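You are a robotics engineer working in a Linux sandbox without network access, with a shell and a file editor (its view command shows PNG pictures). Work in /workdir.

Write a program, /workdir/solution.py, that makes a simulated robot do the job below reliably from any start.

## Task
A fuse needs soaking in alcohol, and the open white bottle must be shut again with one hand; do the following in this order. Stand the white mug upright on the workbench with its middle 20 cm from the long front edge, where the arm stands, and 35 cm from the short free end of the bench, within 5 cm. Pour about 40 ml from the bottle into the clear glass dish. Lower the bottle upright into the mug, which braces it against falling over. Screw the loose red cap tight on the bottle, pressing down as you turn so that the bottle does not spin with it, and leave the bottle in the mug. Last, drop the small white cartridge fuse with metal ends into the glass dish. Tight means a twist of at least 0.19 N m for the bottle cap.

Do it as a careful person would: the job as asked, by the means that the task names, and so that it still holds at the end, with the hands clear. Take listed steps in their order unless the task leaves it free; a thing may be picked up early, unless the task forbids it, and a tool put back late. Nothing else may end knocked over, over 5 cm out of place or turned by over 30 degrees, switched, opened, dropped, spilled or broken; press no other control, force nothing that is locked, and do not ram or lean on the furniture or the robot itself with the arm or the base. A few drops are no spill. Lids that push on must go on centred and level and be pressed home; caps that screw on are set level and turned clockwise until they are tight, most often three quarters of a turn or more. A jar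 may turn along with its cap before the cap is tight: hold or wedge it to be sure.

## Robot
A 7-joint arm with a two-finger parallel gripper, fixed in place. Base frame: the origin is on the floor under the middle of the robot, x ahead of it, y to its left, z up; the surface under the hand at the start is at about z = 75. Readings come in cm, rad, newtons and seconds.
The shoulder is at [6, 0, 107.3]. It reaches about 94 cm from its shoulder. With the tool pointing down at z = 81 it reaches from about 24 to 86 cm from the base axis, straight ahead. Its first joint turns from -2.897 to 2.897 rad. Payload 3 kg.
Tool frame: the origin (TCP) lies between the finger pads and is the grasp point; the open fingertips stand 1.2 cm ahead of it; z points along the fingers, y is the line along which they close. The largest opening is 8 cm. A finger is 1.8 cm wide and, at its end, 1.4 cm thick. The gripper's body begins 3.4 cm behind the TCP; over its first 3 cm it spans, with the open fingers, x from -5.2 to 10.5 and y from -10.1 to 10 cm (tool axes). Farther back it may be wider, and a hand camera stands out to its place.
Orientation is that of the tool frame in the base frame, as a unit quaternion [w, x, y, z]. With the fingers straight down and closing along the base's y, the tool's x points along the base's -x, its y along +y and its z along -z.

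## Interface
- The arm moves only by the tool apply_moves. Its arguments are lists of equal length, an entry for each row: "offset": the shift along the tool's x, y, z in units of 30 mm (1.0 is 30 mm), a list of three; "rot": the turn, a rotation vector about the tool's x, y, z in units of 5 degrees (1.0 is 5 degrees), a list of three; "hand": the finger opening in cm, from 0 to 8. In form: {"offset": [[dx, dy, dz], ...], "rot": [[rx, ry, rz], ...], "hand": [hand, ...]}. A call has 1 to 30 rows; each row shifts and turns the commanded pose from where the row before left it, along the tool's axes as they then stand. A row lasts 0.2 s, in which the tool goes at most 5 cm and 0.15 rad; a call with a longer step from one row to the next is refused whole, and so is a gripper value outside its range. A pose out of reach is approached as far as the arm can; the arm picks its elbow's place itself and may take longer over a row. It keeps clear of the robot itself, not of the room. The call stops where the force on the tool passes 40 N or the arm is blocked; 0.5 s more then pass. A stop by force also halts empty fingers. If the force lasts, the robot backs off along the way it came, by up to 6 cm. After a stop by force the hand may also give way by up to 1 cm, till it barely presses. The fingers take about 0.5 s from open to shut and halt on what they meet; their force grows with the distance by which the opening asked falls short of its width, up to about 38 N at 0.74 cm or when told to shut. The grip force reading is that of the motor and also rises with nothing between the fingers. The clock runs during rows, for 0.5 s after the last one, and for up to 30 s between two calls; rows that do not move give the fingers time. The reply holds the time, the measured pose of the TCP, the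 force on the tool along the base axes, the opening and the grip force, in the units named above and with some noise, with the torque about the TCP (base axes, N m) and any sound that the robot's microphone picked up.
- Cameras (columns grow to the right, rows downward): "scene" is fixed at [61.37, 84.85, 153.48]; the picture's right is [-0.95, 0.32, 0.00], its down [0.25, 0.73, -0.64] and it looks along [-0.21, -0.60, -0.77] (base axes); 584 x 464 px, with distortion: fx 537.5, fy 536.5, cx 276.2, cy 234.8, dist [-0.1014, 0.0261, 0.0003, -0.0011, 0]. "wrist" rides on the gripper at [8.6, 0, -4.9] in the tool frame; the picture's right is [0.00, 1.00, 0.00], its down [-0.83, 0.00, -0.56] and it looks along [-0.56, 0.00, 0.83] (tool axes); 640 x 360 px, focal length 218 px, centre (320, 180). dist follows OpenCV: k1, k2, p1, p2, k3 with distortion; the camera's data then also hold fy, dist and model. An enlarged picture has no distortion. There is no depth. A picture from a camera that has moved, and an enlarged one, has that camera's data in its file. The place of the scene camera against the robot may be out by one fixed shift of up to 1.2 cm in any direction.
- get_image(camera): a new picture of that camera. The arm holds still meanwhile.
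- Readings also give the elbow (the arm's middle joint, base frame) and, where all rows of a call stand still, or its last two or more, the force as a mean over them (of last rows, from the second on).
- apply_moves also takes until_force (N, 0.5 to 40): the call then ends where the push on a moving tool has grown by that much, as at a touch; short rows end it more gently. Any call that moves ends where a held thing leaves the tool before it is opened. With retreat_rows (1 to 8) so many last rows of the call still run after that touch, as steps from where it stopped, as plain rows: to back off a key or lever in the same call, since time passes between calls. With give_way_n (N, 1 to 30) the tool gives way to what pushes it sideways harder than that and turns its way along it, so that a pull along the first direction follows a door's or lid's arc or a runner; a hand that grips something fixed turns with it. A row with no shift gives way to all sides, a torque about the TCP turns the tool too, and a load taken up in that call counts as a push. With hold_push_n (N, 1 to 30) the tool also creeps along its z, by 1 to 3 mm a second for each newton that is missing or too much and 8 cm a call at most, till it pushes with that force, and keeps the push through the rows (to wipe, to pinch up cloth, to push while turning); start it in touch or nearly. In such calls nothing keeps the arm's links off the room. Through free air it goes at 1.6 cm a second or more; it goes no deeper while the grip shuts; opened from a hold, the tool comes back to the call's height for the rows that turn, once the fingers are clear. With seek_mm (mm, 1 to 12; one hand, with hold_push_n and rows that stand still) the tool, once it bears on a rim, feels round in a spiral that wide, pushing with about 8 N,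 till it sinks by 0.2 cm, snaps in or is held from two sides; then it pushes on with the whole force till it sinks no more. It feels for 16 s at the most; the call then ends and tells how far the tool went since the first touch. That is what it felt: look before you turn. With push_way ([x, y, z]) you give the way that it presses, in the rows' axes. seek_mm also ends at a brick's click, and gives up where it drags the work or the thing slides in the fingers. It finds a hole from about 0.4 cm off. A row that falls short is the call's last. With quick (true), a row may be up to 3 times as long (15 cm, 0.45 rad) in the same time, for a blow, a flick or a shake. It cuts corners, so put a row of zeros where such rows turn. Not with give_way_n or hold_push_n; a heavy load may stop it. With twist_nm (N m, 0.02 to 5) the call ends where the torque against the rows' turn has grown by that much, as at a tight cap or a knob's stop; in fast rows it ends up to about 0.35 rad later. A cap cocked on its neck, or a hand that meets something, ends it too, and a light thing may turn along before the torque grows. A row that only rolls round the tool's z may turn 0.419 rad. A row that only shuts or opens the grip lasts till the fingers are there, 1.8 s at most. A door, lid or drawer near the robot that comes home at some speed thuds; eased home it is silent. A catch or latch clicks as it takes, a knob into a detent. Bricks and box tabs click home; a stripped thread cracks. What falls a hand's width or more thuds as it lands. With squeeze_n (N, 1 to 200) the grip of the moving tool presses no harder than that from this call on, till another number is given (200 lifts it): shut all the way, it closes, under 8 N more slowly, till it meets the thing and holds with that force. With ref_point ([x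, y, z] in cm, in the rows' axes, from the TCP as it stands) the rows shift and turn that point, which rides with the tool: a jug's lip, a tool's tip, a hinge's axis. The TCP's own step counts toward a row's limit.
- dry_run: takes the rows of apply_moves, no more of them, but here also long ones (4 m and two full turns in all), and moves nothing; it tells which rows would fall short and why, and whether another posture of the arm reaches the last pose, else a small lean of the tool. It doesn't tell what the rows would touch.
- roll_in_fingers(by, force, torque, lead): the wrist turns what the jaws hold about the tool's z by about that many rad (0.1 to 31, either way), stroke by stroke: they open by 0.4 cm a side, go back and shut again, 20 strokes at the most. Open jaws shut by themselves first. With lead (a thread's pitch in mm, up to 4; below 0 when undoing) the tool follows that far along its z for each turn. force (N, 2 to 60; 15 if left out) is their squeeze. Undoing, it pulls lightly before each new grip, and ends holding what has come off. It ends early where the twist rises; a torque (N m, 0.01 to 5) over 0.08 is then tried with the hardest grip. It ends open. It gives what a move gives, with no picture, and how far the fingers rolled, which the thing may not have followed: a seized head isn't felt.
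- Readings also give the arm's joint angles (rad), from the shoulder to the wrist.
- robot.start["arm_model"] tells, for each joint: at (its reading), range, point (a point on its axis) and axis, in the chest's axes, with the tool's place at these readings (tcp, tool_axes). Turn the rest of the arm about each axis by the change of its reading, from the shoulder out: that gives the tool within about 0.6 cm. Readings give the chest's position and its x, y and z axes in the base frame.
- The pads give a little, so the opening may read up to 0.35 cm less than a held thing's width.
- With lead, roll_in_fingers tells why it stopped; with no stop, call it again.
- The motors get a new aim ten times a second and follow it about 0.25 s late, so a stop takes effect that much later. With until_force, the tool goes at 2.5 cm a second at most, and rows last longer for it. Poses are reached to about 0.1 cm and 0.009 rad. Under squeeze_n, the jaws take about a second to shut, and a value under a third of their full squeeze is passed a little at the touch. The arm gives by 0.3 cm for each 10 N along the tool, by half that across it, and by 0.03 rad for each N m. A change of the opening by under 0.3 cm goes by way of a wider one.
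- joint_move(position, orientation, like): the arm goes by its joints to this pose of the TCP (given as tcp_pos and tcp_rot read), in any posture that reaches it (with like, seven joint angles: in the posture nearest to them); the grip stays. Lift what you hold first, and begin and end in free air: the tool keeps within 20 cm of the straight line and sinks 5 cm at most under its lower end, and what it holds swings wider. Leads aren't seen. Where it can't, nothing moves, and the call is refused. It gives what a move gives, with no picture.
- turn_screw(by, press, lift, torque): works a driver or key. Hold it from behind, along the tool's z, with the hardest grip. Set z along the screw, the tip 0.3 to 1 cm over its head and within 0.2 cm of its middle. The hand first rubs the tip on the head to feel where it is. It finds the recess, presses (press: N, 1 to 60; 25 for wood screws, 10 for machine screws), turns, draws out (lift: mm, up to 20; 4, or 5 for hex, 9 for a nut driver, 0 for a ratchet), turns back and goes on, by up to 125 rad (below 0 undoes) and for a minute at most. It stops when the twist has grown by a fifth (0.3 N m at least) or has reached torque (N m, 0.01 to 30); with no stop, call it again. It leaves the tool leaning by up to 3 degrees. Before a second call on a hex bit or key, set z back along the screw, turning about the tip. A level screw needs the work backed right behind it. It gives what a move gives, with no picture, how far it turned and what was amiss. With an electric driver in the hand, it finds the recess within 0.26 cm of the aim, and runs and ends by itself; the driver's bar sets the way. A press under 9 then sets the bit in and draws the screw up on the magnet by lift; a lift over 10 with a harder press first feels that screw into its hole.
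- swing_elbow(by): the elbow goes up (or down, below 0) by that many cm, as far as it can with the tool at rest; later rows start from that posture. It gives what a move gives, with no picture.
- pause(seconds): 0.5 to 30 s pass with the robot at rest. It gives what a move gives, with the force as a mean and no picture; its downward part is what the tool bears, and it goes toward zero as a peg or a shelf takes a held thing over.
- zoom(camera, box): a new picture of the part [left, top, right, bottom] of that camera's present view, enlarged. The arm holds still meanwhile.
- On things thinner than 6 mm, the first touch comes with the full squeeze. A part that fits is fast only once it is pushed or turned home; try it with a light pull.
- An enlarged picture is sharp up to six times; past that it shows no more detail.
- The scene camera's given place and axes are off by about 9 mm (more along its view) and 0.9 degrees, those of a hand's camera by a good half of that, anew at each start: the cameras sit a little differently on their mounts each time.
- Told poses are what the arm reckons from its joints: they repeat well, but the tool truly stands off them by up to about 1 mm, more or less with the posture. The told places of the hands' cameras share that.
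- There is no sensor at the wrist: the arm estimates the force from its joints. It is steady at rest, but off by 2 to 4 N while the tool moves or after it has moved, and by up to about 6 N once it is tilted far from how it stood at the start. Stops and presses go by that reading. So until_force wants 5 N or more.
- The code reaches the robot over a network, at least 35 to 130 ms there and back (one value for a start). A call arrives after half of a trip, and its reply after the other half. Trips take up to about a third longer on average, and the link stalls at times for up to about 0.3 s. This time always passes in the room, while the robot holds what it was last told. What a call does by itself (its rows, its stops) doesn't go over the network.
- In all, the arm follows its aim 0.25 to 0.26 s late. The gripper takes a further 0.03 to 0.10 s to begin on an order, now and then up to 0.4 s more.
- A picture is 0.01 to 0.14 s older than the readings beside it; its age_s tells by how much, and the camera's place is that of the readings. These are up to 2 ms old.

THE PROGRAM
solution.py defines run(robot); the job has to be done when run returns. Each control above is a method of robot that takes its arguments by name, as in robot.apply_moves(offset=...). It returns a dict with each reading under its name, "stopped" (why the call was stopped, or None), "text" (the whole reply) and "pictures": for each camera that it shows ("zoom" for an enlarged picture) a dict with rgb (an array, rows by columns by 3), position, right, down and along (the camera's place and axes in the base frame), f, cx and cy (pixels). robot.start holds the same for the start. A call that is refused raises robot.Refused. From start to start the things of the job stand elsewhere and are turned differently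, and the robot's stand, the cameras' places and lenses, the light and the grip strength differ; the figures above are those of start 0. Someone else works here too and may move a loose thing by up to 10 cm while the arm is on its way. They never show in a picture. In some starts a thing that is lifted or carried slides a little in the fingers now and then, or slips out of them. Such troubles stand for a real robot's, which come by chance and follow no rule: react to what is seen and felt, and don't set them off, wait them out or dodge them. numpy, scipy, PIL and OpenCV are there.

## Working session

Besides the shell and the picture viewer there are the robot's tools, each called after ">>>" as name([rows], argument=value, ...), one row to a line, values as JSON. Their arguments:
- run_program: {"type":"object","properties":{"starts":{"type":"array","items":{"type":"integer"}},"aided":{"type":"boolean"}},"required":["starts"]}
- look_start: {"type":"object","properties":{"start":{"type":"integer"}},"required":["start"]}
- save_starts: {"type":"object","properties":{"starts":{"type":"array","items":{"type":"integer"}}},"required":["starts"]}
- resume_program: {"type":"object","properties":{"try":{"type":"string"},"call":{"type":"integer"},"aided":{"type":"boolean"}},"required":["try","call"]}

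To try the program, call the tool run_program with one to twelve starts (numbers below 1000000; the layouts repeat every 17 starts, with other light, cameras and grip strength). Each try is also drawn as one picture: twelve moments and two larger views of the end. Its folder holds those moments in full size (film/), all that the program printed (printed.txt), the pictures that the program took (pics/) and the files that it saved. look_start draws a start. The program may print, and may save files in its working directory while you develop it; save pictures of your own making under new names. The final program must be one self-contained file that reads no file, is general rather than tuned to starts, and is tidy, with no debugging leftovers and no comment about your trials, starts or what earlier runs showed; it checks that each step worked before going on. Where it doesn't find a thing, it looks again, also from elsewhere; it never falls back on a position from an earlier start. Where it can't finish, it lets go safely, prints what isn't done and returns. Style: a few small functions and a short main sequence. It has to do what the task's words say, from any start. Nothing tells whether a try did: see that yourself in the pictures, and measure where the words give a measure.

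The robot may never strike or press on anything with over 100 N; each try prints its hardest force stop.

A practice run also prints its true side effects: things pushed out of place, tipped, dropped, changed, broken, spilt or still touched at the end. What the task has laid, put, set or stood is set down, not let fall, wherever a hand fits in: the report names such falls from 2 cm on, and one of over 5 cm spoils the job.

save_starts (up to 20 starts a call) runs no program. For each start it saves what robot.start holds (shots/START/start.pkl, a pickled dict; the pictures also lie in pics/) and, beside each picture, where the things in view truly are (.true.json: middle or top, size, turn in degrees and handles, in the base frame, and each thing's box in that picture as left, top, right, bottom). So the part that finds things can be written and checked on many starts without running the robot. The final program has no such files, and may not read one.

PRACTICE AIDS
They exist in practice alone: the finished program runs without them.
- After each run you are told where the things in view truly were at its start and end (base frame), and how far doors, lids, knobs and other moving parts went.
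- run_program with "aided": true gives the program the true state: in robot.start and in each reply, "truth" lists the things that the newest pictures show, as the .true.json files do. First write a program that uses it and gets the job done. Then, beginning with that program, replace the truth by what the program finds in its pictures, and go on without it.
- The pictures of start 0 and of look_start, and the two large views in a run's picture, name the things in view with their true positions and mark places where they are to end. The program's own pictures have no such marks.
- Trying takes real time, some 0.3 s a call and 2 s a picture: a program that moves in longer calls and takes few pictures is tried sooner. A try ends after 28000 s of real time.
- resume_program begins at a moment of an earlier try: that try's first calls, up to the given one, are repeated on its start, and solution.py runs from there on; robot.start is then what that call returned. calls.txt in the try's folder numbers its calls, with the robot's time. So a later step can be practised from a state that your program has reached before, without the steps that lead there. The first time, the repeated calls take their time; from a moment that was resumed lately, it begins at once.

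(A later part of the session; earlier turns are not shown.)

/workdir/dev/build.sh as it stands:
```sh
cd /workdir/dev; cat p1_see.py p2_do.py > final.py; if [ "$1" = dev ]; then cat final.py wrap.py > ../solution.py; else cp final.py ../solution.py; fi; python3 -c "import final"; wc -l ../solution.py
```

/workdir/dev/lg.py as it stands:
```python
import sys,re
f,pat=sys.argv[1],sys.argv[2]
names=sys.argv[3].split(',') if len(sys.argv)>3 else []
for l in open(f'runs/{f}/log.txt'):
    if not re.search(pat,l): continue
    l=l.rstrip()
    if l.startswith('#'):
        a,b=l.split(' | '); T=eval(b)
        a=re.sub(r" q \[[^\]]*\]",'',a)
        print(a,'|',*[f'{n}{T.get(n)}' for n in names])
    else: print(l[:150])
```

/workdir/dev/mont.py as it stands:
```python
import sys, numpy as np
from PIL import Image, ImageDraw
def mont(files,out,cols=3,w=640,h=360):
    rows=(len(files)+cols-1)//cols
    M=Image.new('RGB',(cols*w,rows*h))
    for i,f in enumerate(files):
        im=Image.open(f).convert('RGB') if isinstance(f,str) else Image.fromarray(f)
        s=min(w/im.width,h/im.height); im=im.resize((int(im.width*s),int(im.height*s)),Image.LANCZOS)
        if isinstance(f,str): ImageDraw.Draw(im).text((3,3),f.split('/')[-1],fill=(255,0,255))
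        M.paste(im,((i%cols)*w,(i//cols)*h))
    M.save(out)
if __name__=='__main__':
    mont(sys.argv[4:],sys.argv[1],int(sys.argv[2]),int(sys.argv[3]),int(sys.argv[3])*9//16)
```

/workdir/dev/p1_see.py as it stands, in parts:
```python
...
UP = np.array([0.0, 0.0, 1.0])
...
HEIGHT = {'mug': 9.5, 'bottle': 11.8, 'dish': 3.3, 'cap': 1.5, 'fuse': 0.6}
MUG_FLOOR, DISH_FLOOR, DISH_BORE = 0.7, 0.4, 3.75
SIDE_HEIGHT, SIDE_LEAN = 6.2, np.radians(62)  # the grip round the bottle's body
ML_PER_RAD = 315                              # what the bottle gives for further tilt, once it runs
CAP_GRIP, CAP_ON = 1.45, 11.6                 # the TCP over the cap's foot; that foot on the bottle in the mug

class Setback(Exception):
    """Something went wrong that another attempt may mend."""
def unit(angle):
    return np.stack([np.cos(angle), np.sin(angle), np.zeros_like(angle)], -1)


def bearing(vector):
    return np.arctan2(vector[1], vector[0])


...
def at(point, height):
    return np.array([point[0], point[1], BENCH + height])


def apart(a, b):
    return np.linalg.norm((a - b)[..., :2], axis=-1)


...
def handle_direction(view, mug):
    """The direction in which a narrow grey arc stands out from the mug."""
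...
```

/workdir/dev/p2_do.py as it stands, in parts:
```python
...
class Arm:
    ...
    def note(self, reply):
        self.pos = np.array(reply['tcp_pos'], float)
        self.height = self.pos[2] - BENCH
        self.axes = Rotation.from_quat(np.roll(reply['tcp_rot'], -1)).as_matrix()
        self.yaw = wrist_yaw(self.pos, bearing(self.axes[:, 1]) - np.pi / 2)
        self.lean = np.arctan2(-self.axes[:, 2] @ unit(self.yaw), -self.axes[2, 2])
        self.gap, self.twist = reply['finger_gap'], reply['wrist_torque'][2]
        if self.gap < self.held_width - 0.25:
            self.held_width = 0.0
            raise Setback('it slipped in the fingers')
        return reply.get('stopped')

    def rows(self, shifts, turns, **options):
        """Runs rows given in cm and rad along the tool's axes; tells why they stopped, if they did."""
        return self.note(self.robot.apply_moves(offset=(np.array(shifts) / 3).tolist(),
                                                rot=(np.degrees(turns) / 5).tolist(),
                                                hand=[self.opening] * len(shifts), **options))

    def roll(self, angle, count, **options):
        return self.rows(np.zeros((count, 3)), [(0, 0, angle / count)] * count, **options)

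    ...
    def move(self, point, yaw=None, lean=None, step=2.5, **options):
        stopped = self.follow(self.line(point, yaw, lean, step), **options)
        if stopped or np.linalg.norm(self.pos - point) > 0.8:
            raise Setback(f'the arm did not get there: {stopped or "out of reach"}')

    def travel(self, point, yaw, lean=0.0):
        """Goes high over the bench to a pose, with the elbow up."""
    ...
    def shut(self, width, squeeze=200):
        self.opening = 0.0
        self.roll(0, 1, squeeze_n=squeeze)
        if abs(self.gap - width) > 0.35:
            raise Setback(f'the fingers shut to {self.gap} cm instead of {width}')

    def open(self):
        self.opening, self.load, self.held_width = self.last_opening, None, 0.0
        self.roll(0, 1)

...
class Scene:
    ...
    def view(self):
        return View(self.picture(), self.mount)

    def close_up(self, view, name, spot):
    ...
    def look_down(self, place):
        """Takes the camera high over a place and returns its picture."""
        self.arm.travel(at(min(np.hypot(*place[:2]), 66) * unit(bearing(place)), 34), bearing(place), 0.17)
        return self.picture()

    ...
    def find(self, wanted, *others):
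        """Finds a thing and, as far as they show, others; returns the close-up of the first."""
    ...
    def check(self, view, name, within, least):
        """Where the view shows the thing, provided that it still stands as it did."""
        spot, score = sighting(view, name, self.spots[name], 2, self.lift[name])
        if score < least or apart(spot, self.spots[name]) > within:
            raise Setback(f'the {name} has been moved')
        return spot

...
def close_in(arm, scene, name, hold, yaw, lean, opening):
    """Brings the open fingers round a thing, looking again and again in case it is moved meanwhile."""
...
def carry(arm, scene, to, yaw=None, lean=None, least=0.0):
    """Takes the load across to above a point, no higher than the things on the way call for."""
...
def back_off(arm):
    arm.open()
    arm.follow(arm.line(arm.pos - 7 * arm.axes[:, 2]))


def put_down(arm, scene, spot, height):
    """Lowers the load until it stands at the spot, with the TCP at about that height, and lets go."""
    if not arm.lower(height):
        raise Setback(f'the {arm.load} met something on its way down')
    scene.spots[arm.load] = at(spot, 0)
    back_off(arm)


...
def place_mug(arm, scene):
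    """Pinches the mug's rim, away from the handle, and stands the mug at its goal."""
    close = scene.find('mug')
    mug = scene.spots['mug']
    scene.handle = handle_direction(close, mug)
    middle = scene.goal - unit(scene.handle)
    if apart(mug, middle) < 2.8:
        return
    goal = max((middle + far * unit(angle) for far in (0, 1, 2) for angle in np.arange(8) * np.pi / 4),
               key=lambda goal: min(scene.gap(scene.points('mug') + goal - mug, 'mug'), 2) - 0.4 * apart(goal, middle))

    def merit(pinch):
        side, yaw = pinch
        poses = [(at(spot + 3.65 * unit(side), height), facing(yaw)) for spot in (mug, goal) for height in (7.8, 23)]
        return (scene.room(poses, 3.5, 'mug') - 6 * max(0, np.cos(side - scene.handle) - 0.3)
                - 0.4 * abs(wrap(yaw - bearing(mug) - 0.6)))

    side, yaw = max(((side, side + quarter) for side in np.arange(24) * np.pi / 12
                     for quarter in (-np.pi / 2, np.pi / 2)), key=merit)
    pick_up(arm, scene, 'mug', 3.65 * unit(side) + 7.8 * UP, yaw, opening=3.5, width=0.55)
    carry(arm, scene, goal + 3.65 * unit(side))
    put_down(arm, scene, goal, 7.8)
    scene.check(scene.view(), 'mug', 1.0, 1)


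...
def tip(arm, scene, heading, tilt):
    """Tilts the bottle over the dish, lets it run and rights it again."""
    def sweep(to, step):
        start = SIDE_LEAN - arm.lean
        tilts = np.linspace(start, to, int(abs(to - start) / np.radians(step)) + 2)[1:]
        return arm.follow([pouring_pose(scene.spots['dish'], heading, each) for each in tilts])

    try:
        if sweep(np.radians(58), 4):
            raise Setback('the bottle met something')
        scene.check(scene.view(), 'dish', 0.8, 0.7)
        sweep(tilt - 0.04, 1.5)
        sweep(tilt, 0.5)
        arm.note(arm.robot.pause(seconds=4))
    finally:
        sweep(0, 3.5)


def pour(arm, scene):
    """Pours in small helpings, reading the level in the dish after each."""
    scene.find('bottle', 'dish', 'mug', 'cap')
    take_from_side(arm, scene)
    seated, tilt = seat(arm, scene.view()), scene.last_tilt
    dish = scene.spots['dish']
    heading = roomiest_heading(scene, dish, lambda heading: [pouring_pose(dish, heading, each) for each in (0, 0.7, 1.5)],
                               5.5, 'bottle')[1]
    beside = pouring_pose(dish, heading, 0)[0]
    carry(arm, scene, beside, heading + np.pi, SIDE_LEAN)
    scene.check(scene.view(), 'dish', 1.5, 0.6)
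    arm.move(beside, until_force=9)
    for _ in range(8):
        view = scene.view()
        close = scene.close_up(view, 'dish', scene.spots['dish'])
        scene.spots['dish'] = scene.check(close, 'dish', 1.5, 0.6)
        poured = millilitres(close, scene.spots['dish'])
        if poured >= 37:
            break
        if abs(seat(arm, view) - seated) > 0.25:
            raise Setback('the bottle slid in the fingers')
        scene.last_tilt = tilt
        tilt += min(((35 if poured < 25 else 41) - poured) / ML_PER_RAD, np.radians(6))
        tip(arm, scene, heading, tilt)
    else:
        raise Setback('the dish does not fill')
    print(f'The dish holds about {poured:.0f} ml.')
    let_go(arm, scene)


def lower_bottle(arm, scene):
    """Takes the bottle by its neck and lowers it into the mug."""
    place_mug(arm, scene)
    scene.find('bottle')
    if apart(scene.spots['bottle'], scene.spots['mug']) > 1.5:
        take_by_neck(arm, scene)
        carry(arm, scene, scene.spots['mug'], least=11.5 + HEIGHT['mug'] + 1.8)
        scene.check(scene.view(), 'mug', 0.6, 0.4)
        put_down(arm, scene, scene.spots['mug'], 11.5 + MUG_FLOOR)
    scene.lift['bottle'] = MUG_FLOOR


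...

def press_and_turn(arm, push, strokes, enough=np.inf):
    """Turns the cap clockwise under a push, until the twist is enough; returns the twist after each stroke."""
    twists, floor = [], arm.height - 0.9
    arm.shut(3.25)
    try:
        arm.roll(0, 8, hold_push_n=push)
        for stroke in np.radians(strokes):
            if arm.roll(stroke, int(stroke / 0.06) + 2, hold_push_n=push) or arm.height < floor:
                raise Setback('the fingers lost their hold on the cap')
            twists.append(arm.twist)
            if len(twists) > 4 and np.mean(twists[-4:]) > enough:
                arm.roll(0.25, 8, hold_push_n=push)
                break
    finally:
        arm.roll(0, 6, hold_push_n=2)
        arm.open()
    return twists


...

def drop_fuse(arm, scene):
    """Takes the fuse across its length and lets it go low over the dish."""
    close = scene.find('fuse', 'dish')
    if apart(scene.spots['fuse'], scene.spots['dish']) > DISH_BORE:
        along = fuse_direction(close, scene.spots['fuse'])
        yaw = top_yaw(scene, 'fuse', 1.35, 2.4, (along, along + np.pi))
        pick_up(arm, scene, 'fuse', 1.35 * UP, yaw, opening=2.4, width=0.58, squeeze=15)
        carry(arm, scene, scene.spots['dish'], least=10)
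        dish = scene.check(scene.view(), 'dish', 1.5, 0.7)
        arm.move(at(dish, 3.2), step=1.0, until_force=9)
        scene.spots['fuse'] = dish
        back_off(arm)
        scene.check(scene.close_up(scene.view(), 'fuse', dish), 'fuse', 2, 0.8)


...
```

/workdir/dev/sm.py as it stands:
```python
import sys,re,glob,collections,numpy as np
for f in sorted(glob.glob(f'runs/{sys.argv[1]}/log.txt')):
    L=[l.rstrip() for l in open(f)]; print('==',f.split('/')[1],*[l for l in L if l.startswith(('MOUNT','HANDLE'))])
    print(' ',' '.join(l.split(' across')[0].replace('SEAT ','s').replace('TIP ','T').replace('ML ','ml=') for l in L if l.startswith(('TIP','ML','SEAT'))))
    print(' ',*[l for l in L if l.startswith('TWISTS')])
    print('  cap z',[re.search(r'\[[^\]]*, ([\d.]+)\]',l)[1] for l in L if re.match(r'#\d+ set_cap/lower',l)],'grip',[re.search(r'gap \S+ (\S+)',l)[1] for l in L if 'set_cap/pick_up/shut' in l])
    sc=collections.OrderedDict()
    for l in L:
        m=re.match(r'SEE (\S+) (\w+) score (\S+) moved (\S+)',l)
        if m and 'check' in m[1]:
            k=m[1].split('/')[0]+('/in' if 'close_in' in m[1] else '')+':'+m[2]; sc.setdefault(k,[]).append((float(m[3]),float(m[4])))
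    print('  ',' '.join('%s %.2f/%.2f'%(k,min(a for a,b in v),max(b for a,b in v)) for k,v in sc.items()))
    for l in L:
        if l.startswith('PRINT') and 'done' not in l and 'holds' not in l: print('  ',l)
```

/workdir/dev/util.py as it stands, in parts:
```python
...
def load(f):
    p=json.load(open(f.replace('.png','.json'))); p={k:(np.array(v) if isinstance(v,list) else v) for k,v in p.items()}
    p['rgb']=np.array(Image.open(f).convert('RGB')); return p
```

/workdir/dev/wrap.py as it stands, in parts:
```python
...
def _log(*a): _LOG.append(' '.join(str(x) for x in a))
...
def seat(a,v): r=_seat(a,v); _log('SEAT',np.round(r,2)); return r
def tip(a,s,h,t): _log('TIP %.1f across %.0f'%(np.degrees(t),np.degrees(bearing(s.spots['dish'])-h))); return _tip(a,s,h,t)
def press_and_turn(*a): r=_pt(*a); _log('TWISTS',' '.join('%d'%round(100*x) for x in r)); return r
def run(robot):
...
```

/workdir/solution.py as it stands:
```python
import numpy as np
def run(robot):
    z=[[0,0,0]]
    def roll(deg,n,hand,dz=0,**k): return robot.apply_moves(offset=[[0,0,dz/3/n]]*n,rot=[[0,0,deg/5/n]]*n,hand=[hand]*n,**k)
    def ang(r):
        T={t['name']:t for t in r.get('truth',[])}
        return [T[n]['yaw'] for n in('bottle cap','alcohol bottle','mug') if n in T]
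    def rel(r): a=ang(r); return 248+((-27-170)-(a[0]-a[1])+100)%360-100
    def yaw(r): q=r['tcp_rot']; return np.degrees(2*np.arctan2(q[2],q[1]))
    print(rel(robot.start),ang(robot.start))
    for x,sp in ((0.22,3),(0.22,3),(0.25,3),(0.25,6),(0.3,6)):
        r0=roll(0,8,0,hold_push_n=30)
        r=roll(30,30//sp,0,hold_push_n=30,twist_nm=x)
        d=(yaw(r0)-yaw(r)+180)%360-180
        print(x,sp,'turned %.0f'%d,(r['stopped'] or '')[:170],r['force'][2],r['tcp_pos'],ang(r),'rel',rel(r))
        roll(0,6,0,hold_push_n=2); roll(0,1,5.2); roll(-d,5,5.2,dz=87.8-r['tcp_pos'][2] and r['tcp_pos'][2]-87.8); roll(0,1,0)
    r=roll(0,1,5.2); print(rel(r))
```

```bash
cd /workdir/dev; python3 - <<'E'
s=open('p2_do.py').read()
def rep(a,b):
    global s
    assert s.count(a)==1,a
    s=s.replace(a,b)
rep('''        self.arm.travel(at(min(np.hypot(*place[:2]), 66) * unit(bearing(place)), 34), bearing(place), 0.17)
''','''        beyond = max(np.hypot(*place[:2]) - 66, 0)
        self.arm.travel(at(place - beyond * unit(bearing(place)), 34), bearing(place), 0.17 - beyond / 60)
''')
rep('''    close = scene.find('mug')
    mug = scene.spots['mug']
    scene.handle = handle_direction(close, mug)
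    middle = scene.goal - unit(scene.handle)
    if apart(mug, middle) < 2.8:
        return
''','''    scene.find('mug')
    mug = scene.spots['mug']
    if apart(mug, scene.goal) < 3:
        return
    arm.travel(at(mug + 8 * unit(bearing(mug) + 1.9), 27), bearing(mug) + 1.9)
    close = scene.close_up(scene.view(), 'mug', mug)
    scene.check(close, 'mug', 0.7, 1)
    scene.handle = handle_direction(close, mug)
    middle = scene.goal - unit(scene.handle)
''')
rep('''        carry(arm, scene, scene.spots['mug'], least=11.5 + HEIGHT['mug'] + 1.8)
        scene.check(scene.view(), 'mug', 0.6, 0.4)
        put_down(arm, scene, scene.spots['mug'], 11.5 + MUG_FLOOR)
''','''        yaw = bearing(scene.spots['mug']) + 1.6
        carry(arm, scene, scene.spots['mug'] + 6.5 * unit(yaw), yaw, least=11.5 + HEIGHT['mug'] + 2.2)
        mug = scene.spots['mug'] = scene.check(scene.view(), 'mug', 1.5, 0.9)
        arm.move(at(mug, arm.height), step=0.8, until_force=9)
        put_down(arm, scene, mug, 11.5 + MUG_FLOOR)
''')
rep('''    """Tilts the bottle over the dish, lets it run and rights it again."""''','''    """Tilts the bottle over the dish, lets it run and rights it again; returns the tilt that it had."""''')
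rep('''        arm.note(arm.robot.pause(seconds=4))
''','''        arm.note(arm.robot.pause(seconds=4))
        return SIDE_LEAN - arm.lean
''')
rep('''        tilt += min(((35 if poured < 25 else 41) - poured) / ML_PER_RAD, np.radians(6))
        tip(arm, scene, heading, tilt)
''','''        more = ((32 if poured < 22 else 40) - poured) / ML_PER_RAD
        tilt = tip(arm, scene, heading, tilt + min(more, np.radians(6)))
''')
rep("if poured >= 37:","if poured >= 36.5:")
a=s.index('def press_and_turn'); b=s.index('def drop_fuse')
s=s[:a]+'''def press_and_turn(arm, push, angle, twist):
    """Turns the cap clockwise under a push; tells whether the twist grew by that much on the way."""
    floor, sag = arm.height - 0.9, SAG_PER_N * push * unit(bearing(arm.pos))
    arm.shut(3.25)
    try:
        arm.rows([arm.axes.T @ -sag / 6] * 6, np.zeros((6, 3)), hold_push_n=push)
        arm.roll(0, 4, hold_push_n=push)
        stopped = arm.roll(np.radians(angle), min(angle // 3, 30), hold_push_n=push, twist_nm=twist)
        if arm.height < floor:
            raise Setback('the fingers lost their hold on the cap')
        return 'torque' in (stopped or '')
    finally:
        arm.rows([arm.axes.T @ sag / 6] * 6, np.zeros((6, 3)), hold_push_n=2)
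        arm.open()


def tighten_cap(arm, scene):
    """Runs the cap down its thread, then turns it on under a hard push until the twist says that it is tight."""
    scene.find('cap')
    yaw = bearing(scene.spots['cap']) + 2.4
    close_in(arm, scene, 'cap', (CAP_ON + CAP_GRIP) * UP, yaw, 0.0, 5.2)
    press_and_turn(arm, 15, 200, 0.12)
    for angle, twist in ((95, 0.26), (40, 0.23), (40, 0.21)):
        arm.move(at(arm.pos, CAP_ON + CAP_GRIP - 0.25), yaw)
        if press_and_turn(arm, 30, angle, twist):
            back_off(arm)
            return
    raise Setback('the cap does not get tight')


'''+s[b:]
rep("self.gap, self.twist = reply['finger_gap'], reply['wrist_torque'][2]","self.gap = reply['finger_gap']")
open('p2_do.py','w').write(s)
s=open('p1_see.py').read()
rep("CAP_GRIP, CAP_ON =","SAG_PER_N = 0.013                             # how far the tool strays outward as it presses down\nCAP_GRIP, CAP_ON =")
open('p1_see.py','w').write(s)
s=open('wrap.py').read()
rep("_log('TWISTS',' '.join('%d'%round(100*x) for x in r))","_log('TWISTS',a[1:],r)")
rep("_log('TIP %.1f across %.0f'%(np.degrees(t),np.degrees(bearing(s.spots['dish'])-h))); return _tip(a,s,h,t)","_log('TIP %.1f across %.0f'%(np.degrees(t),np.degrees(bearing(s.spots['dish'])-h))); r=_tip(a,s,h,t); _log('TIP =%.1f'%np.degrees(r)); return r")
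open('wrap.py','w').write(s)
E
sh build.sh dev; cat > ../dev/tw.py <<'E'
import sys,re,glob,numpy as np
for f in sorted(glob.glob(f'runs/{sys.argv[1]}/log.txt')):
    o=[];prev=None;tot=bt=mt=0
    for l in open(f):
        if l.startswith('#') and 'press_and_turn' in l and 'shut' not in l and 'open' not in l:
            a,b=l.split(' | ');T=eval(b)
            if 'cap' not in T: continue
            c,b,m=T['cap'],T['bottle'],T['mug']
            if prev:
                dc=(prev[0]-c[3]+40)%360-40; db=(prev[1]-b[3]+40)%360-40; tot+=dc-db; bt+=db; mt+=(prev[2]-m[3]+40)%360-40
            prev=(c[3],b[3],m[3]); z=re.search(r'\[[^\]]*, ([\d.]+)\]',l)[1]; F=eval(re.search(r'F (\[[^\]]*\])',l)[1])
            ax=np.array(m[:2])-1.9*np.array([np.cos(np.radians(m[3])),np.sin(np.radians(m[3]))])
            if 'roll' in l: o.append('%d/%d/%d(z%s F%.0f,%.0f off%.1f%s)'%(tot,bt,mt,z[1:],np.hypot(*F[:2]),F[2],np.linalg.norm(ax-b[:2]),' STOP' if 'torque grew' in l else ''))
    print(f.split('/')[1],*o[1:],'end %d'%tot)
E
```

```text
855 ../solution.py
```

>>> run_program(starts=[2,6,15,16,8,4], aided=true)

```text
start 2: the program ran to its end; ended at 373 s after 258 calls; force stops 0; side effects: none; picture: runs/020_start2/film.png
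truly, at the start (base frame, cm): mug middle [53.7, -25.8, 79.7], turned -73.0 degrees; workbench top top [89.0, -25.0, 75.0], turned -180.0 degrees; alcohol bottle middle [74.2, 3.3, 80.9], turned 56.0 degrees; glass dish middle [69.3, -12.2, 76.6], turned -145.0 degrees; cartridge fuse middle [57.0, 12.0, 75.3], turned 180.0 degrees; bottle cap middle [57.0, -5.0, 75.7], turned -180.0 degrees
truly, at the end (base frame, cm): mug middle [68.7, 26.5, 79.7], turned -77.0 degrees; workbench top top [89.0, -25.0, 75.0], turned -180.0 degrees; alcohol bottle middle [68.7, 28.4, 81.6], turned 149.0 degrees; glass dish middle [69.3, -12.2, 76.6], turned -145.0 degrees; solder wire dispenser middle [78.6, -12.7, 75.8], turned 2.0 degrees; sensor board middle [87.0, -13.0, 75.6], turned -96.0 degrees; controller board middle [87.0, 0.0, 75.8], turned -83.0 degrees; fume extractor switch middle [100.3, -16.3, 88.3], turned to -12.0 degrees (shut -12.0, open 12.0); soldering iron middle [97.8, -23.9, 79.4], turned -90.0 degrees; soldering iron cord middle [87.1, -33.8, 75.7]; extractor rotor middle [102.8, -12.0, 81.5], turned to 0.0 degrees (shut 0.0, open 360.0); fume extractor middle [103.5, -12.0, 82.4], turned -90.0 degrees; soldering iron stand middle [100.5, -24.0, 77.9], turned 180.0 degrees; bottle cap middle [68.7, 28.4, 87.1], turned -43.0 degrees; antistatic brush middle [97.2, 11.0, 75.6], turned -172.0 degrees; cross screwdriver middle [89.0, 18.5, 76.5], turned -175.0 degrees
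truly, parts that move: fume extractor switch turns from -12 (shut) to 12 (open) degrees: -12 at the start, -12 to -12 on the way, -12 at the end; extractor rotor turns from 0 (shut) to 360 (open) degrees: 0 at the start, 0 to 0 on the way, 0 at the end
place_mug: the mug has been moved
pour: the bottle slid in the fingers
The dish holds about 41 ml.
All done.

start 6: the program ran to its end; ended at 375 s after 246 calls; force stops 0; side effects: none; picture: runs/020_start6/film.png
truly, at the start (base frame, cm): mug middle [54.6, -19.4, 79.7], turned 93.0 degrees; workbench top top [89.0, -25.0, 75.0], turned -180.0 degrees; alcohol bottle middle [64.8, 15.2, 80.9], turned 27.0 degrees; glass dish middle [70.3, -7.8, 76.6], turned -7.0 degrees; cartridge fuse middle [57.0, 12.0, 75.3], turned 180.0 degrees
truly, at the end (base frame, cm): mug middle [67.4, 27.6, 79.7], turned 90.0 degrees; workbench top top [89.0, -25.0, 75.0], turned -180.0 degrees; alcohol bottle middle [67.7, 25.8, 81.6], turned 100.0 degrees; glass dish middle [70.3, -7.8, 76.6], turned -7.0 degrees; solder wire dispenser middle [78.6, -12.7, 75.8], turned 2.0 degrees; sensor board middle [87.0, -13.0, 75.6], turned -96.0 degrees; controller board middle [87.0, 0.0, 75.8], turned -83.0 degrees; bottle cap middle [67.7, 25.8, 87.3], turned 102.0 degrees; soldering iron middle [97.8, -23.9, 79.4], turned -90.0 degrees; extractor rotor middle [102.8, -12.0, 81.5], turned to 0.0 degrees (shut 0.0, open 360.0); fume extractor middle [103.5, -12.0, 82.4], turned -90.0 degrees; soldering iron cord middle [87.1, -33.8, 75.7]; antistatic brush middle [97.2, 11.0, 75.6], turned -172.0 degrees; cross screwdriver middle [89.0, 18.5, 76.5], turned -175.0 degrees; soldering iron stand middle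 [100.5, -24.0, 77.9], turned 180.0 degrees
truly, parts that move: extractor rotor turns from 0 (shut) to 360 (open) degrees: 0 at the start, 0 to 0 on the way, 0 at the end
place_mug: the mug has been moved
The dish holds about 39 ml.
All done.

start 15: the program ran to its end; ended at 412 s after 269 calls; force stops 0; side effects: none; picture: runs/020_start15/film.png
truly, at the start (base frame, cm): mug middle [70.9, 28.0, 79.7], turned 26.0 degrees; workbench top top [87.7, 45.3, 75.0], turned -135.0 degrees; alcohol bottle middle [56.9, 56.6, 80.9], turned -15.0 degrees; glass dish middle [61.3, 34.2, 76.6], turned -42.0 degrees; cartridge fuse middle [38.9, 48.8, 75.3], turned -135.0 degrees; bottle cap middle [50.9, 36.8, 75.7], turned -135.0 degrees
truly, at the end (base frame, cm): mug middle [36.8, 66.9, 79.7], turned 23.0 degrees; workbench top top [87.7, 45.3, 75.0], turned -135.0 degrees; alcohol bottle middle [35.5, 66.6, 81.6], turned 18.0 degrees; glass dish middle [61.3, 34.2, 76.6], turned -42.0 degrees; solder wire dispenser middle [71.6, 46.5, 75.8], turned 47.0 degrees; sensor board middle [77.8, 52.3, 75.6], turned -51.0 degrees; controller board middle [68.6, 61.5, 75.8], turned -38.0 degrees; soldering iron cord middle [92.6, 37.7, 75.7]; soldering iron middle [93.1, 52.2, 79.4], turned -45.0 degrees; bottle cap middle [35.5, 66.6, 87.1], turned -62.0 degrees; extractor rotor middle [88.2, 64.2, 81.5], turned to 0.0 degrees (shut 0.0, open 360.0); fume extractor middle [88.7, 64.7, 82.4], turned -45.0 degrees
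truly, parts that move: extractor rotor turns from 0 (shut) to 360 (open) degrees: 0 at the start, 0 to 0 on the way, 0 at the end; fume extractor switch turns from -12 (shut) to 12 (open) degrees: -12 at the start, -12 to -12 on the way, -12 at the end
place_mug: the mug has been moved
The dish holds about 42 ml.
tighten_cap: the cap does not get tight
All done.

start 16: the program ran to its end; ended at 524 s after 342 calls; force stops 0; side effects: none; picture: runs/020_start16/film.png
truly, at the start (base frame, cm): mug middle [72.6, 18.7, 79.7], turned -78.0 degrees; workbench top top [87.7, 38.2, 75.0], turned -135.0 degrees; alcohol bottle middle [49.1, 55.0, 80.9], turned -65.0 degrees; glass dish middle [59.6, 24.7, 76.6], turned 57.0 degrees; cartridge fuse middle [38.9, 41.7, 75.3], turned -135.0 degrees
truly, at the end (base frame, cm): mug middle [36.8, 57.4, 79.7], turned -89.0 degrees; workbench top top [87.7, 38.2, 75.0], turned -135.0 degrees; alcohol bottle middle [37.2, 59.5, 81.6], turned 45.0 degrees; glass dish middle [59.6, 24.7, 76.6], turned 57.0 degrees; solder wire dispenser middle [71.6, 39.5, 75.8], turned 47.0 degrees; sensor board middle [77.8, 45.3, 75.6], turned -51.0 degrees; controller board middle [68.6, 54.4, 75.8], turned -38.0 degrees; soldering iron cord middle [92.6, 30.6, 75.7]; fume extractor switch middle [89.5, 52.3, 88.3], turned to -12.0 degrees (shut -12.0, open 12.0); soldering iron middle [93.1, 45.1, 79.4], turned -45.0 degrees; bottle cap middle [37.2, 59.5, 87.4], turned -92.0 degrees
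truly, parts that move: fume extractor switch turns from -12 (shut) to 12 (open) degrees: -12 at the start, -12 to -12 on the way, -12 at the end; extractor rotor turns from 0 (shut) to 360 (open) degrees: 0 at the start, 0 to 0 on the way, 0 at the end
pour: the bottle slid in the fingers
pour: the arm did not get there: stopped in row 1: the force on the tool changed by as much as was asked; the commanded pose now lies on the row's line, as far along as the tool got
pour: it slipped in the fingers
The dish holds about 67 ml.
All done.

start 8: the program ran to its end; ended at 390 s after 256 calls; force stops 0; side effects: none; picture: runs/020_start8/film.png
truly, at the start (base frame, cm): mug middle [58.4, 19.8, 79.7], turned -121.0 degrees; workbench top top [80.6, 45.3, 75.0], turned -135.0 degrees; alcohol bottle middle [43.8, 48.4, 80.9], turned 175.0 degrees; glass dish middle [55.7, 43.4, 76.6], turned 55.0 degrees; cartridge fuse middle [31.8, 48.8, 75.3], turned -135.0 degrees
truly, at the end (base frame, cm): mug middle [28.6, 66.4, 79.7], turned -121.0 degrees; workbench top top [80.6, 45.3, 75.0], turned -135.0 degrees; alcohol bottle middle [29.5, 68.5, 81.6], turned -111.0 degrees; glass dish middle [55.7, 43.4, 76.6], turned 55.0 degrees; solder wire dispenser middle [64.5, 46.6, 75.8], turned 47.0 degrees; sensor board middle [70.7, 52.3, 75.6], turned -51.0 degrees; controller board middle [61.5, 61.5, 75.8], turned -38.0 degrees; fume extractor switch middle [82.4, 59.4, 88.3], turned to -12.0 degrees (shut -12.0, open 12.0); soldering iron middle [86.0, 52.2, 79.4], turned -45.0 degrees; extractor rotor middle [81.2, 64.2, 81.5], turned to 0.0 degrees (shut 0.0, open 360.0); fume extractor middle [81.7, 64.7, 82.4], turned -45.0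 degrees; bottle cap middle [29.5, 68.5, 87.1], turned -25.0 degrees; soldering iron cord middle [85.5, 37.7, 75.7]; antistatic brush middle [60.9, 76.5, 75.6], turned -127.0 degrees; cross screwdriver middle [49.8, 76.0, 76.5], turned -130.0 degrees; soldering iron stand middle [88.0, 54.1, 77.9], turned -135.0 degrees
truly, parts that move: fume extractor switch turns from -12 (shut) to 12 (open) degrees: -12 at the start, -12 to -12 on the way, -12 at the end; extractor rotor turns from 0 (shut) to 360 (open) degrees: 0 at the start, 0 to 0 on the way, 0 at the end
The dish holds about 38 ml.
tighten_cap: the cap does not get tight
All done.

start 4: the program ran to its end; ended at 385 s after 251 calls; force stops 0; side effects: none; picture: runs/020_start4/film.png
truly, at the start (base frame, cm): mug middle [58.4, 12.1, 79.7], turned -37.0 degrees; workbench top top [80.6, 38.2, 75.0], turned -135.0 degrees; alcohol bottle middle [43.3, 50.6, 80.9], turned -84.0 degrees; glass dish middle [47.7, 19.8, 76.6], turned 63.0 degrees; cartridge fuse middle [31.8, 41.7, 75.3], turned -135.0 degrees; bottle cap middle [43.8, 29.7, 75.7], turned -135.0 degrees
truly, at the end (base frame, cm): mug middle [31.3, 58.2, 79.7], turned -37.0 degrees; workbench top top [80.6, 38.2, 75.0], turned -135.0 degrees; alcohol bottle middle [30.1, 59.8, 81.6], turned -2.0 degrees; glass dish middle [47.7, 19.8, 76.6], turned 63.0 degrees; solder wire dispenser middle [64.6, 39.5, 75.8], turned 47.0 degrees; sensor board middle [70.7, 45.3, 75.6], turned -51.0 degrees
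truly, parts that move: fume extractor switch turns from -12 (shut) to 12 (open) degrees: -12 at the start, -12 to -12 on the way, -12 at the end; extractor rotor turns from 0 (shut) to 360 (open) degrees: 0 at the start, 0 to 0 on the way, 0 at the end
The dish holds about 42 ml.
lower_bottle: it slipped in the fingers
All done.
```

```bash
cd /workdir; python3 dev/sm.py '020*'; python3 dev/tw.py '020*'
```

```text
== 020_start15 MOUNT [-0.06  0.32 -0.26  0.29  0.5  -0.13] 1.6s HANDLE 24 26.0 HANDLE 28 24.0
  s-0.33 ml=0.0 s-0.31 T71.8 T=71.9 ml=0.0 s-0.29 T77.7 T=77.7 ml=9.7 s-0.33 T81.7 T=81.6 ml=30.0 s-0.29 T83.4 T=83.3 ml=41.5
  TWISTS (15, 200, 0.12) True TWISTS (30, 95, 0.26) False TWISTS (30, 40, 0.23) False TWISTS (30, 40, 0.21) False TWISTS (15, 200, 0.12) True TWISTS (30, 95, 0.26) True
  cap z ['88.01'] grip ['21.2']
   place_mug:mug 1.50/0.47 place_mug/in:mug 0.03/1.91 pour/in:bottle 1.30/0.07 pour:dish 1.62/0.09 lower_bottle/in:bottle 1.27/0.04 lower_bottle:mug 1.57/0.13 set_cap/in:cap 1.53/0.06 set_cap:bottle 1.29/0.02 tighten_cap/in:cap 1.50/0.24 drop_fuse/in:fuse 1.69/0.18 drop_fuse:dish 1.70/0.06 drop_fuse:fuse 1.43/0.20
   PRINT place_mug: the mug has been moved
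   PRINT tighten_cap: the cap does not get tight
== 020_start16 MOUNT [-0.07 -0.52  0.5   0.13 -0.38 -0.49] 1.6s HANDLE 144 -78.0
  s-0.29 ml=0.0 s-0.31 T71.8 T=71.9 ml=0.0 s-0.35 T77.7 T=77.5 ml=8.8 s-0.47 T81.7 T=81.7 ml=25.6 s-0.49 T84.3 T=84.2 ml=27.4 s-0.13 T86.5 T=86.2 ml=26.5 s-0.16 T88.7 T=88.8 ml=26.5 s0.15 s-0.26 s-0.34 s-0.26 ml=26.5 s-0.27 T88.7 T=88.6 ml=67.2
  TWISTS (15, 200, 0.12) True TWISTS (30, 95, 0.26) True
  cap z ['88.1'] grip ['38.0']
   place_mug:mug 1.50/0.24 place_mug/in:mug 1.14/0.08 pour/in:bottle 1.27/0.15 pour:dish 1.64/0.15 lower_bottle/in:bottle 1.26/0.09 lower_bottle:mug 1.54/0.05 set_cap/in:cap 1.52/0.05 set_cap:bottle 1.28/0.04 tighten_cap/in:cap 1.51/0.05 drop_fuse/in:fuse 1.55/0.18 drop_fuse:dish 1.34/0.05 drop_fuse:fuse 1.34/0.60
   PRINT pour: the bottle slid in the fingers
   PRINT pour: the arm did not get there: stopped in row 1: the force on the tool changed by as much as was asked; the commanded pose now lies on the row's line, as far along as the tool got
   PRINT pour: it slipped in the fingers
== 020_start2 MOUNT [-0.55 -0.46  0.05 -0.19  0.03  0.08] 1.7s HANDLE 88 -73.0 HANDLE 236 -72.0
  s-0.27 ml=0.0 s0.19 s-0.26 ml=0.0 s-0.27 T71.8 T=71.9 ml=0.0 s-0.25 T77.7 T=77.7 ml=4.4 s-0.32 T82.7 T=82.7 ml=25.6 s-0.26 T85.3 T=85.2 ml=40.6
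  TWISTS (15, 200, 0.12) False TWISTS (30, 95, 0.26) True
  cap z ['88.02'] grip ['21.6']
   place_mug:mug 1.51/0.43 place_mug/in:mug 0.09/1.96 pour/in:bottle 1.28/0.07 pour:dish 1.75/0.10 lower_bottle/in:bottle 1.27/0.06 lower_bottle:mug 1.56/0.09 set_cap/in:cap 1.53/0.07 set_cap:bottle 1.28/0.02 tighten_cap/in:cap 1.51/0.06 drop_fuse/in:fuse 1.78/0.19 drop_fuse:dish 1.75/0.03 drop_fuse:fuse 1.32/0.74
   PRINT place_mug: the mug has been moved
   PRINT pour: the bottle slid in the fingers
== 020_start4 MOUNT [ 0.62  0.57 -0.32  0.24 -0.34  0.74] 1.9s HANDLE 156 -37.0
  s-0.23 ml=0.0 s-0.23 T71.8 T=71.8 ml=0.0 s-0.28 T77.6 T=77.5 ml=8.0 s-0.34 T81.9 T=81.7 ml=29.2 s-0.4 T83.6 T=83.4 ml=42.4
  TWISTS (15, 200, 0.12) False TWISTS (30, 95, 0.26) True
  cap z ['88.11'] grip ['37.6']
   place_mug:mug 1.48/0.15 place_mug/in:mug 1.24/0.13 pour/in:bottle 1.26/0.17 pour:dish 1.62/0.21 lower_bottle/in:bottle 1.27/0.07 lower_bottle:mug 1.53/0.07 set_cap/in:cap 1.52/0.14 set_cap:bottle 1.29/0.06 tighten_cap/in:cap 1.51/0.07 drop_fuse/in:fuse 1.79/0.14 drop_fuse:dish 1.53/0.07 drop_fuse:fuse 1.17/0.17
   PRINT lower_bottle: it slipped in the fingers
== 020_start6 MOUNT [-0.1   0.32 -0.51 -0.7  -0.01  0.45] 1.6s HANDLE 96 93.0 HANDLE 88 92.0
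  s-0.34 ml=0.0 s-0.39 T71.8 T=71.9 ml=0.0 s-0.32 T77.7 T=77.8 ml=12.4 s-0.35 T81.3 T=81.0 ml=30.0 s-0.35 T82.8 T=82.5 ml=38.9
  TWISTS (15, 200, 0.12) True TWISTS (30, 95, 0.26) True
  cap z ['88.02'] grip ['24.8']
   place_mug:mug 1.53/0.34 place_mug/in:mug 0.18/1.77 pour/in:bottle 1.24/0.15 pour:dish 1.50/0.13 lower_bottle/in:bottle 1.26/0.05 lower_bottle:mug 1.49/0.10 set_cap/in:cap 1.52/0.09 set_cap:bottle 1.26/0.06 tighten_cap/in:cap 1.52/0.11 drop_fuse/in:fuse 1.76/0.14 drop_fuse:dish 1.79/0.08 drop_fuse:fuse 1.33/0.74
   PRINT place_mug: the mug has been moved
== 020_start8 MOUNT [ 0.38 -0.29 -0.35 -0.02  0.11 -0.4 ] 1.7s HANDLE 240 -121.0
  s-0.35 ml=0.0 s-0.41 T71.8 T=71.9 ml=0.0 s-0.34 T77.8 T=77.4 ml=8.0 s-0.35 T81.8 T=81.7 ml=31.8 s-0.37 T83.2 T=83.0 ml=38.0
  TWISTS (15, 200, 0.12) True TWISTS (30, 95, 0.26) False TWISTS (30, 40, 0.23) False TWISTS (30, 40, 0.21) False TWISTS (15, 200, 0.12) True TWISTS (30, 95, 0.26) True
  cap z ['88.11'] grip ['36.0']
   place_mug:mug 1.49/0.08 place_mug/in:mug 1.14/0.08 pour/in:bottle 1.28/0.11 pour:dish 1.75/0.06 lower_bottle/in:bottle 1.21/0.03 lower_bottle:mug 1.49/0.10 set_cap/in:cap 1.52/0.09 set_cap:bottle 1.27/0.07 tighten_cap/in:cap 1.48/0.39 drop_fuse/in:fuse 1.83/0.18 drop_fuse:dish 1.74/0.03 drop_fuse:fuse 1.24/1.40
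   PRINT tighten_cap: the cap does not get tight
020_start15 38/-1/0(z8.03 F0,-0 off0.3 STOP) 37/-1/0(z7.79 F2,30 off0.5) 131/0/0(z7.67 F4,32 off0.5) 131/0/0(z7.69 F3,29 off0.5) 171/0/0(z7.67 F2,30 off0.4) 171/0/0(z7.8 F2,31 off0.2) 210/1/0(z7.74 F2,28 off0.3) 210/1/0(z8.03 F2,15 off0.2) 250/47/1(z7.95 F1,-0 off0.4 STOP) 250/47/1(z7.64 F1,29 off0.6) 260/58/1(z7.6 F4,2 off0.7 STOP) end 260
020_start16 12/-4/0(z8.04 F2,0 off0.5 STOP) 12/-4/0(z7.86 F0,30 off0.3) 25/-5/0(z7.87 F1,2 off0.3 STOP) end 25
020_start2 199/1/0(z7.85 F1,14 off0.2) 198/2/0(z7.85 F1,29 off0.1) 254/1/0(z7.61 F1,1 off0.2 STOP) end 254
020_start4 197/2/0(z7.73 F1,15 off0.3) 198/2/0(z7.52 F1,30 off0.3) 254/3/1(z7.53 F2,2 off0.3 STOP) end 254
020_start6 89/-1/0(z7.98 F1,1 off0.3 STOP) 88/0/0(z7.71 F3,30 off0.1) 110/-1/1(z7.7 F1,3 off0.0 STOP) end 110
020_start8 31/-4/0(z8.02 F2,0 off0.2 STOP) 31/-4/0(z7.81 F5,30 off0.3) 125/-3/0(z7.65 F5,32 off0.5) 125/0/0(z7.47 F4,30 off0.4) 164/1/0(z7.39 F2,29 off0.4) 164/1/0(z7.78 F2,30 off0.4) 204/1/0(z7.75 F4,30 off0.4) 203/2/0(z8.06 F4,15 off0.4) 246/0/0(z8.02 F2,0 off0.4 STOP) 246/0/0(z7.83 F3,31 off0.4) 263/19/1(z7.77 F1,3 off0.5 STOP) end 263
```

```bash
cd /workdir; python3 - <<'E'
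import re,numpy as np
for l in open('runs/020_start16/log.txt'):
    if l.startswith(('SEAT','TIP','PRINT','ML')): print(l.strip()[:60],end=' ; ')
    if l.startswith('#') and ' pour' in l and re.search(r'pour/(tip/tip |pick_up|take_from_side/pick_up/shut|carry|move)|let_go',l+' ') or l.startswith('#') and re.search(r' (let_go|pour/let_go)',l):
        a,b=l.split(' | ');T=eval(b); p=np.array(eval(re.search(r'\[[^\]]*\]',a)[0]))
        print('\n',' '.join(a.split()[:3]),p,re.search(r'F \[[^\]]*\]',a)[0],re.search(r'gap \S+',a)[0],'STOP' if 'stopped' in a else '','rel',np.round(np.array(T['bottle'][:3])-p,1),'tilt',T['bottle'][4],end=' ')
E
echo; for s in 2 6 15; do python3 dev/lg.py 020_start$s "^#.*place_mug.*close_in|^PRINT" mug | sed -E 's/ F .*\|//' | head -6; done
cd dev; python3 - <<'E'
import pickle
from mont import mont
ims=[]
for s in (2,4,16,6):
    D=pickle.load(open(f'../runs/020_start{s}/data.pkl','rb'))['pics']
    ims+=[d['pic']['rgb'] for d in D if d['tag']=='place_mug/close_up'][:1]
mont(ims,'/workdir/pics/m.png',2,640,360)
E
```

```text
 #81 pour/take_from_side/pick_up/shut/roll 119.3 [48.79 39.09 81.16] F [-0.1, 3.4, -0.5] gap 5.52  rel [ 0.2 -0.1 -0.3] tilt 0 SEAT -0.29 ; 
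 #83 pour/carry/move 120.8 [48.78 39.02 84.64] F [0.0, 3.5, -3.8] gap 5.52  rel [ 0.2 -0.1 -0.2] tilt 0 
 #84 pour/carry/move 122.0 [51.04 34.25 84.64] F [1.2, 4.2, 0.2] gap 5.52  rel [ 0.2 -0.1 -0.2] tilt 0 
 #86 pour/move 123.3 [50.96 34.14 83.83] F [1.1, 2.9, -1.0] gap 5.52  rel [ 0.1 -0.1 -0.2] tilt 0 ML 0.0 ; SEAT -0.31 ; TIP 71.8 across 70 ; 
 #93 pour/tip/tip 136.0 [55.17 29.55 82.47] F [0.5, 0.7, -3.0] gap 5.49  rel [-0.1  0.1 -0.4] tilt 72 TIP =71.9 ; ML 0.0 ; SEAT -0.35 ; TIP 77.7 across 70 ; 
 #101 pour/tip/tip 154.6 [55.22 29.52 82.28] F [-0.5, -0.1, -3.0] gap 5.49  rel [-0.1  0.1 -0.4] tilt 78 TIP =77.5 ; ML 8.8 ; SEAT -0.47 ; TIP 81.7 across 70 ; 
 #109 pour/tip/tip 175.0 [55.33 29.48 82.34] F [-0.5, 0.8, -2.4] gap 5.43  rel [-0.2  0.2 -0.6] tilt 80 TIP =81.7 ; ML 25.6 ; SEAT -0.49 ; TIP 84.3 across 70 ; 
 #117 pour/tip/tip 195.0 [55.35 29.39 82.43] F [0.0, 0.2, -2.6] gap 5.43  rel [-0.4  0.4 -0.7] tilt 80 TIP =84.2 ; ML 27.4 ; SEAT -0.13 ; TIP 86.5 across 70 ; 
 #125 pour/tip/tip 215.4 [55.31 29.4  82.61] F [0.0, 1.2, -1.5] gap 5.43  rel [-0.5  0.5 -0.8] tilt 80 TIP =86.2 ; ML 26.5 ; SEAT -0.16 ; TIP 88.7 across 70 ; 
 #133 pour/tip/tip 236.4 [55.34 29.36 82.62] F [1.0, 1.7, -3.9] gap 5.43  rel [-0.5  0.5 -0.8] tilt 79 TIP =88.8 ; ML 26.5 ; SEAT 0.15 ; PRINT pour: the bottle slid in the fingers ; 
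 #137 let_go/carry/move 243.4 [50.98 34.05 83.83] F [-0.8, 2.8, -1.2] gap 5.43  rel [ 0.5 -0.5 -0.8] tilt 10 
 #138 let_go/carry/move 244.7 [48.79 39.15 83.79] F [-0.4, 2.2, -2.2] gap 5.43  rel [ 0.6 -0.4 -0.9] tilt 9 
 #139 let_go/lower 246.7 [48.83 39.17 82.07] F [-0.7, 4.5, -0.3] gap 5.43 STOP rel [ 0.7 -0.5 -0.9] tilt 9 
 #140 let_go/back_off/open/roll 247.7 [48.83 39.18 82.07] F [-0.8, 4.7, -0.3] gap 8.01  rel [ 1.4 -0.9 -1.2] tilt 0 
 #141 let_go/back_off 249.0 [43.58 42.32 85.42] F [0.2, 4.0, -0.2] gap 8.01  rel [ 6.6 -4.  -4.5] tilt 0 
 #159 pour/take_from_side/pick_up/shut/roll 273.3 [49.96 38.4  81.18] F [-1.8, 2.7, -0.7] gap 5.46  rel [ 0.1 -0.1 -0.3] tilt 0 SEAT -0.26 ; 
 #161 pour/carry/move 275.3 [49.97 38.47 84.67] F [-0.4, 3.1, -0.9] gap 5.4  rel [ 0.2 -0.2 -3.5] tilt 0 
 #162 pour/carry/move 276.5 [50.97 34.14 84.65] F [-1.2, 3.3, 0.0] gap 5.4  rel [ 0.1 -0.1 -3.6] tilt 0 
 #164 pour/move 277.9 [51.   34.16 84.4 ] F [-0.3, 4.4, 0.3] gap 5.4 STOP rel [ 0.1 -0.2 -3.5] tilt 0 PRINT pour: the arm did not get there: stopped in row 1: the ; 
 #165 let_go/carry/move 278.8 [51.   34.16 84.4 ] F [-0.6, 4.7, -0.8] gap 5.4  rel [ 0.1 -0.2 -3.5] tilt 0 
 #166 let_go/carry/move 280.0 [49.83 38.47 84.43] F [-0.9, 2.1, -1.5] gap 5.4  rel [ 0.2 -0.2 -3.5] tilt 0 
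 #167 let_go/lower 281.1 [49.92 38.44 84.42] F [1.0, 4.7, -1.1] gap 5.4 STOP rel [ 0.2 -0.1 -3.5] tilt 0 
 #168 let_go/lower 282.2 [49.9  38.51 84.41] F [-0.2, 2.3, -2.0] gap 5.4 STOP rel [ 0.2 -0.1 -3.5] tilt 0 
 #169 let_go/back_off/open/roll 283.3 [49.93 38.38 84.42] F [0.3, 3.2, -1.0] gap 8.01  rel [ 0.1 -0.1 -3.5] tilt 0 
 #170 let_go/back_off 284.5 [44.67 41.71 87.67] F [-0.3, 2.9, -1.0] gap 8.01  rel [ 5.3 -3.4 -6.8] tilt 0 
 #188 pour/take_from_side/pick_up/shut/roll 309.4 [49.73 38.41 81.24] F [0.0, 4.2, -1.1] gap 5.43  rel [ 0.3 -0.2 -0.3] tilt 0 SEAT -0.34 ; 
 #190 pour/carry/move 310.9 [49.73 38.33 84.76] F [-0.8, 3.2, -0.9] gap 5.55  rel [ 0.5 -0.4 -3.9] tilt 0 
 #191 pour/carry/move 312.3 [51.01 34.76 85.82] F [-1.7, 9.1, 24.9] gap 3.66  rel [ 0.4 -0.4 -4.9] tilt 0 PRINT pour: it slipped in the fingers ; 
 #192 let_go/carry/move 313.1 [51.01 34.74 85.83] F [-0.6, 10.2, 24.4] gap 3.63  rel [ 0.4 -0.4 -4.9] tilt 0 
 #193 let_go/carry/move 314.2 [50.08 37.69 85.85] F [3.2, -4.2, 27.2] gap 3.6  rel [ 0.4 -0.4 -4.9] tilt 0 
 #194 let_go/lower 315.3 [50.2  37.84 86.62] F [-3.5, 1.2, 17.7] gap 2.55 STOP rel [ 0.5 -0.3 -5.7] tilt 0 
 #195 let_go/lower 316.4 [50.2  37.79 86.64] F [0.0, 4.5, 0.7] gap 2.55 STOP rel [ 0.4 -0.4 -5.7] tilt 0 
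 #196 let_go/back_off/open/roll 317.7 [50.14 37.82 86.56] F [0.3, 3.6, -1.1] gap 7.95  rel [ 0.5 -0.3 -5.7] tilt 0 
 #197 let_go/back_off 319.0 [44.95 41.18 89.77] F [-0.9, 2.9, -2.2] gap 7.95  rel [ 5.6 -3.7 -8.9] tilt 0 
 #215 pour/take_from_side/pick_up/shut/roll 342.7 [50.44 37.57 81.24] F [-0.7, 4.0, -1.0] gap 5.43  rel [ 0.2 -0.2 -0.3] tilt 0 SEAT -0.26 ; 
 #217 pour/carry/move 344.1 [50.42 37.52 84.69] F [0.9, 3.3, -1.3] gap 5.43  rel [ 0.2 -0.1 -0.3] tilt 1 
 #218 pour/carry/move 345.2 [50.94 34.13 84.78] F [0.6, 3.4, -1.6] gap 5.43  rel [ 0.2 -0.2 -0.3] tilt 1 
 #220 pour/move 346.4 [50.99 34.2  83.8 ] F [0.1, 2.9, 0.1] gap 5.43  rel [ 0.1 -0.2 -0.3] tilt 1 ML 26.5 ; SEAT -0.27 ; TIP 88.7 across 70 ; 
 #227 pour/tip/tip 361.3 [55.37 29.4  82.64] F [1.3, 1.7, -2.3] gap 5.43  rel [-0.2  0.2 -0.2] tilt 88 TIP =88.6 ; ML 67.2 ; PRINT The dish holds about 67 ml. ; 
 #231 pour/let_go/carry/move 368.4 [51.02 34.06 83.75] F [0.2, 2.9, 0.4] gap 5.43  rel [ 0.2 -0.2 -0.2] tilt 0 
 #232 pour/let_go/carry/move 369.4 [50.41 37.58 83.75] F [0.3, 3.9, -0.2] gap 5.43  rel [ 0.2 -0.2 -0.3] tilt 1 
 #233 pour/let_go/lower 372.1 [50.45 37.56 81.23] F [0.1, 2.6, -0.7] gap 5.43 STOP rel [ 0.2 -0.2 -0.3] tilt 0 
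 #234 pour/let_go/back_off/open/roll 373.3 [50.45 37.55 81.23] F [-0.3, 3.0, -1.1] gap 8.01  rel [ 0.2 -0.1 -0.3] tilt 0 
 #235 pour/let_go/back_off 374.6 [45.28 40.94 84.55] F [-0.3, 2.4, -1.7] gap 8.01  rel [ 5.4 -3.5 -3.6] tilt 0 PRINT All done. ; 
#26 place_mug/pick_up/close_in/travel 33.9 [54.1, -27.56, 98.04] mug(53.7, -25.8, 79.7, -73.0, 0)
#27 place_mug/pick_up/close_in/move 35.1 [54.09, -27.57, 97.91] mug(53.7, -25.8, 79.7, -73.0, 0)
#28 place_mug/pick_up/close_in/move 39.0 [54.16, -27.61, 89.84] mug(53.8, -26.0, 79.8, -73.0, 0)
PRINT place_mug: the mug has been moved
#41 place_mug/pick_up/close_in/travel 50.3 [55.66, -29.15, 97.98] mug(56.2, -34.6, 79.7, -72.0, 0)
#42 place_mug/pick_up/close_in/move 51.1 [55.62, -29.23, 98.02] mug(56.2, -34.6, 79.7, -72.0, 0)
#28 place_mug/pick_up/close_in/travel 37.6 [58.06, -20.24, 98.04] mug(54.6, -19.4, 79.7, 93.0, 0)
#29 place_mug/pick_up/close_in/move 39.0 [58.06, -20.25, 98.04] mug(54.6, -19.4, 79.7, 93.0, 0)
#30 place_mug/pick_up/close_in/move 42.9 [58.08, -20.28, 89.7] mug(55.7, -23.7, 79.7, 93.0, 0)
PRINT place_mug: the mug has been moved
#43 place_mug/pick_up/close_in/travel 56.6 [60.07, -28.35, 98.02] mug(56.6, -27.6, 79.7, 92.0, 0)
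#44 place_mug/pick_up/close_in/move 57.4 [60.1, -28.51, 98.02] mug(56.6, -27.6, 79.7, 92.0, 0)
#26 place_mug/pick_up/close_in/travel 38.3 [66.19, 29.07, 98.03] mug(70.9, 28.0, 79.7, 26.0, 0)
#27 place_mug/pick_up/close_in/move 39.6 [66.29, 28.99, 97.98] mug(70.9, 28.0, 79.7, 26.0, 0)
#28 place_mug/pick_up/close_in/move 43.5 [66.35, 28.93, 89.83] mug(67.3, 22.5, 79.7, 25.0, 0)
PRINT place_mug: the mug has been moved
#41 place_mug/pick_up/close_in/travel 54.6 [66.95, 17.21, 97.95] mug(66.0, 20.5, 79.7, 24.0, 0)
#42 place_mug/pick_up/close_in/move 55.4 [66.98, 17.25, 98.08] mug(66.0, 20.5, 79.7, 24.0, 0)
```

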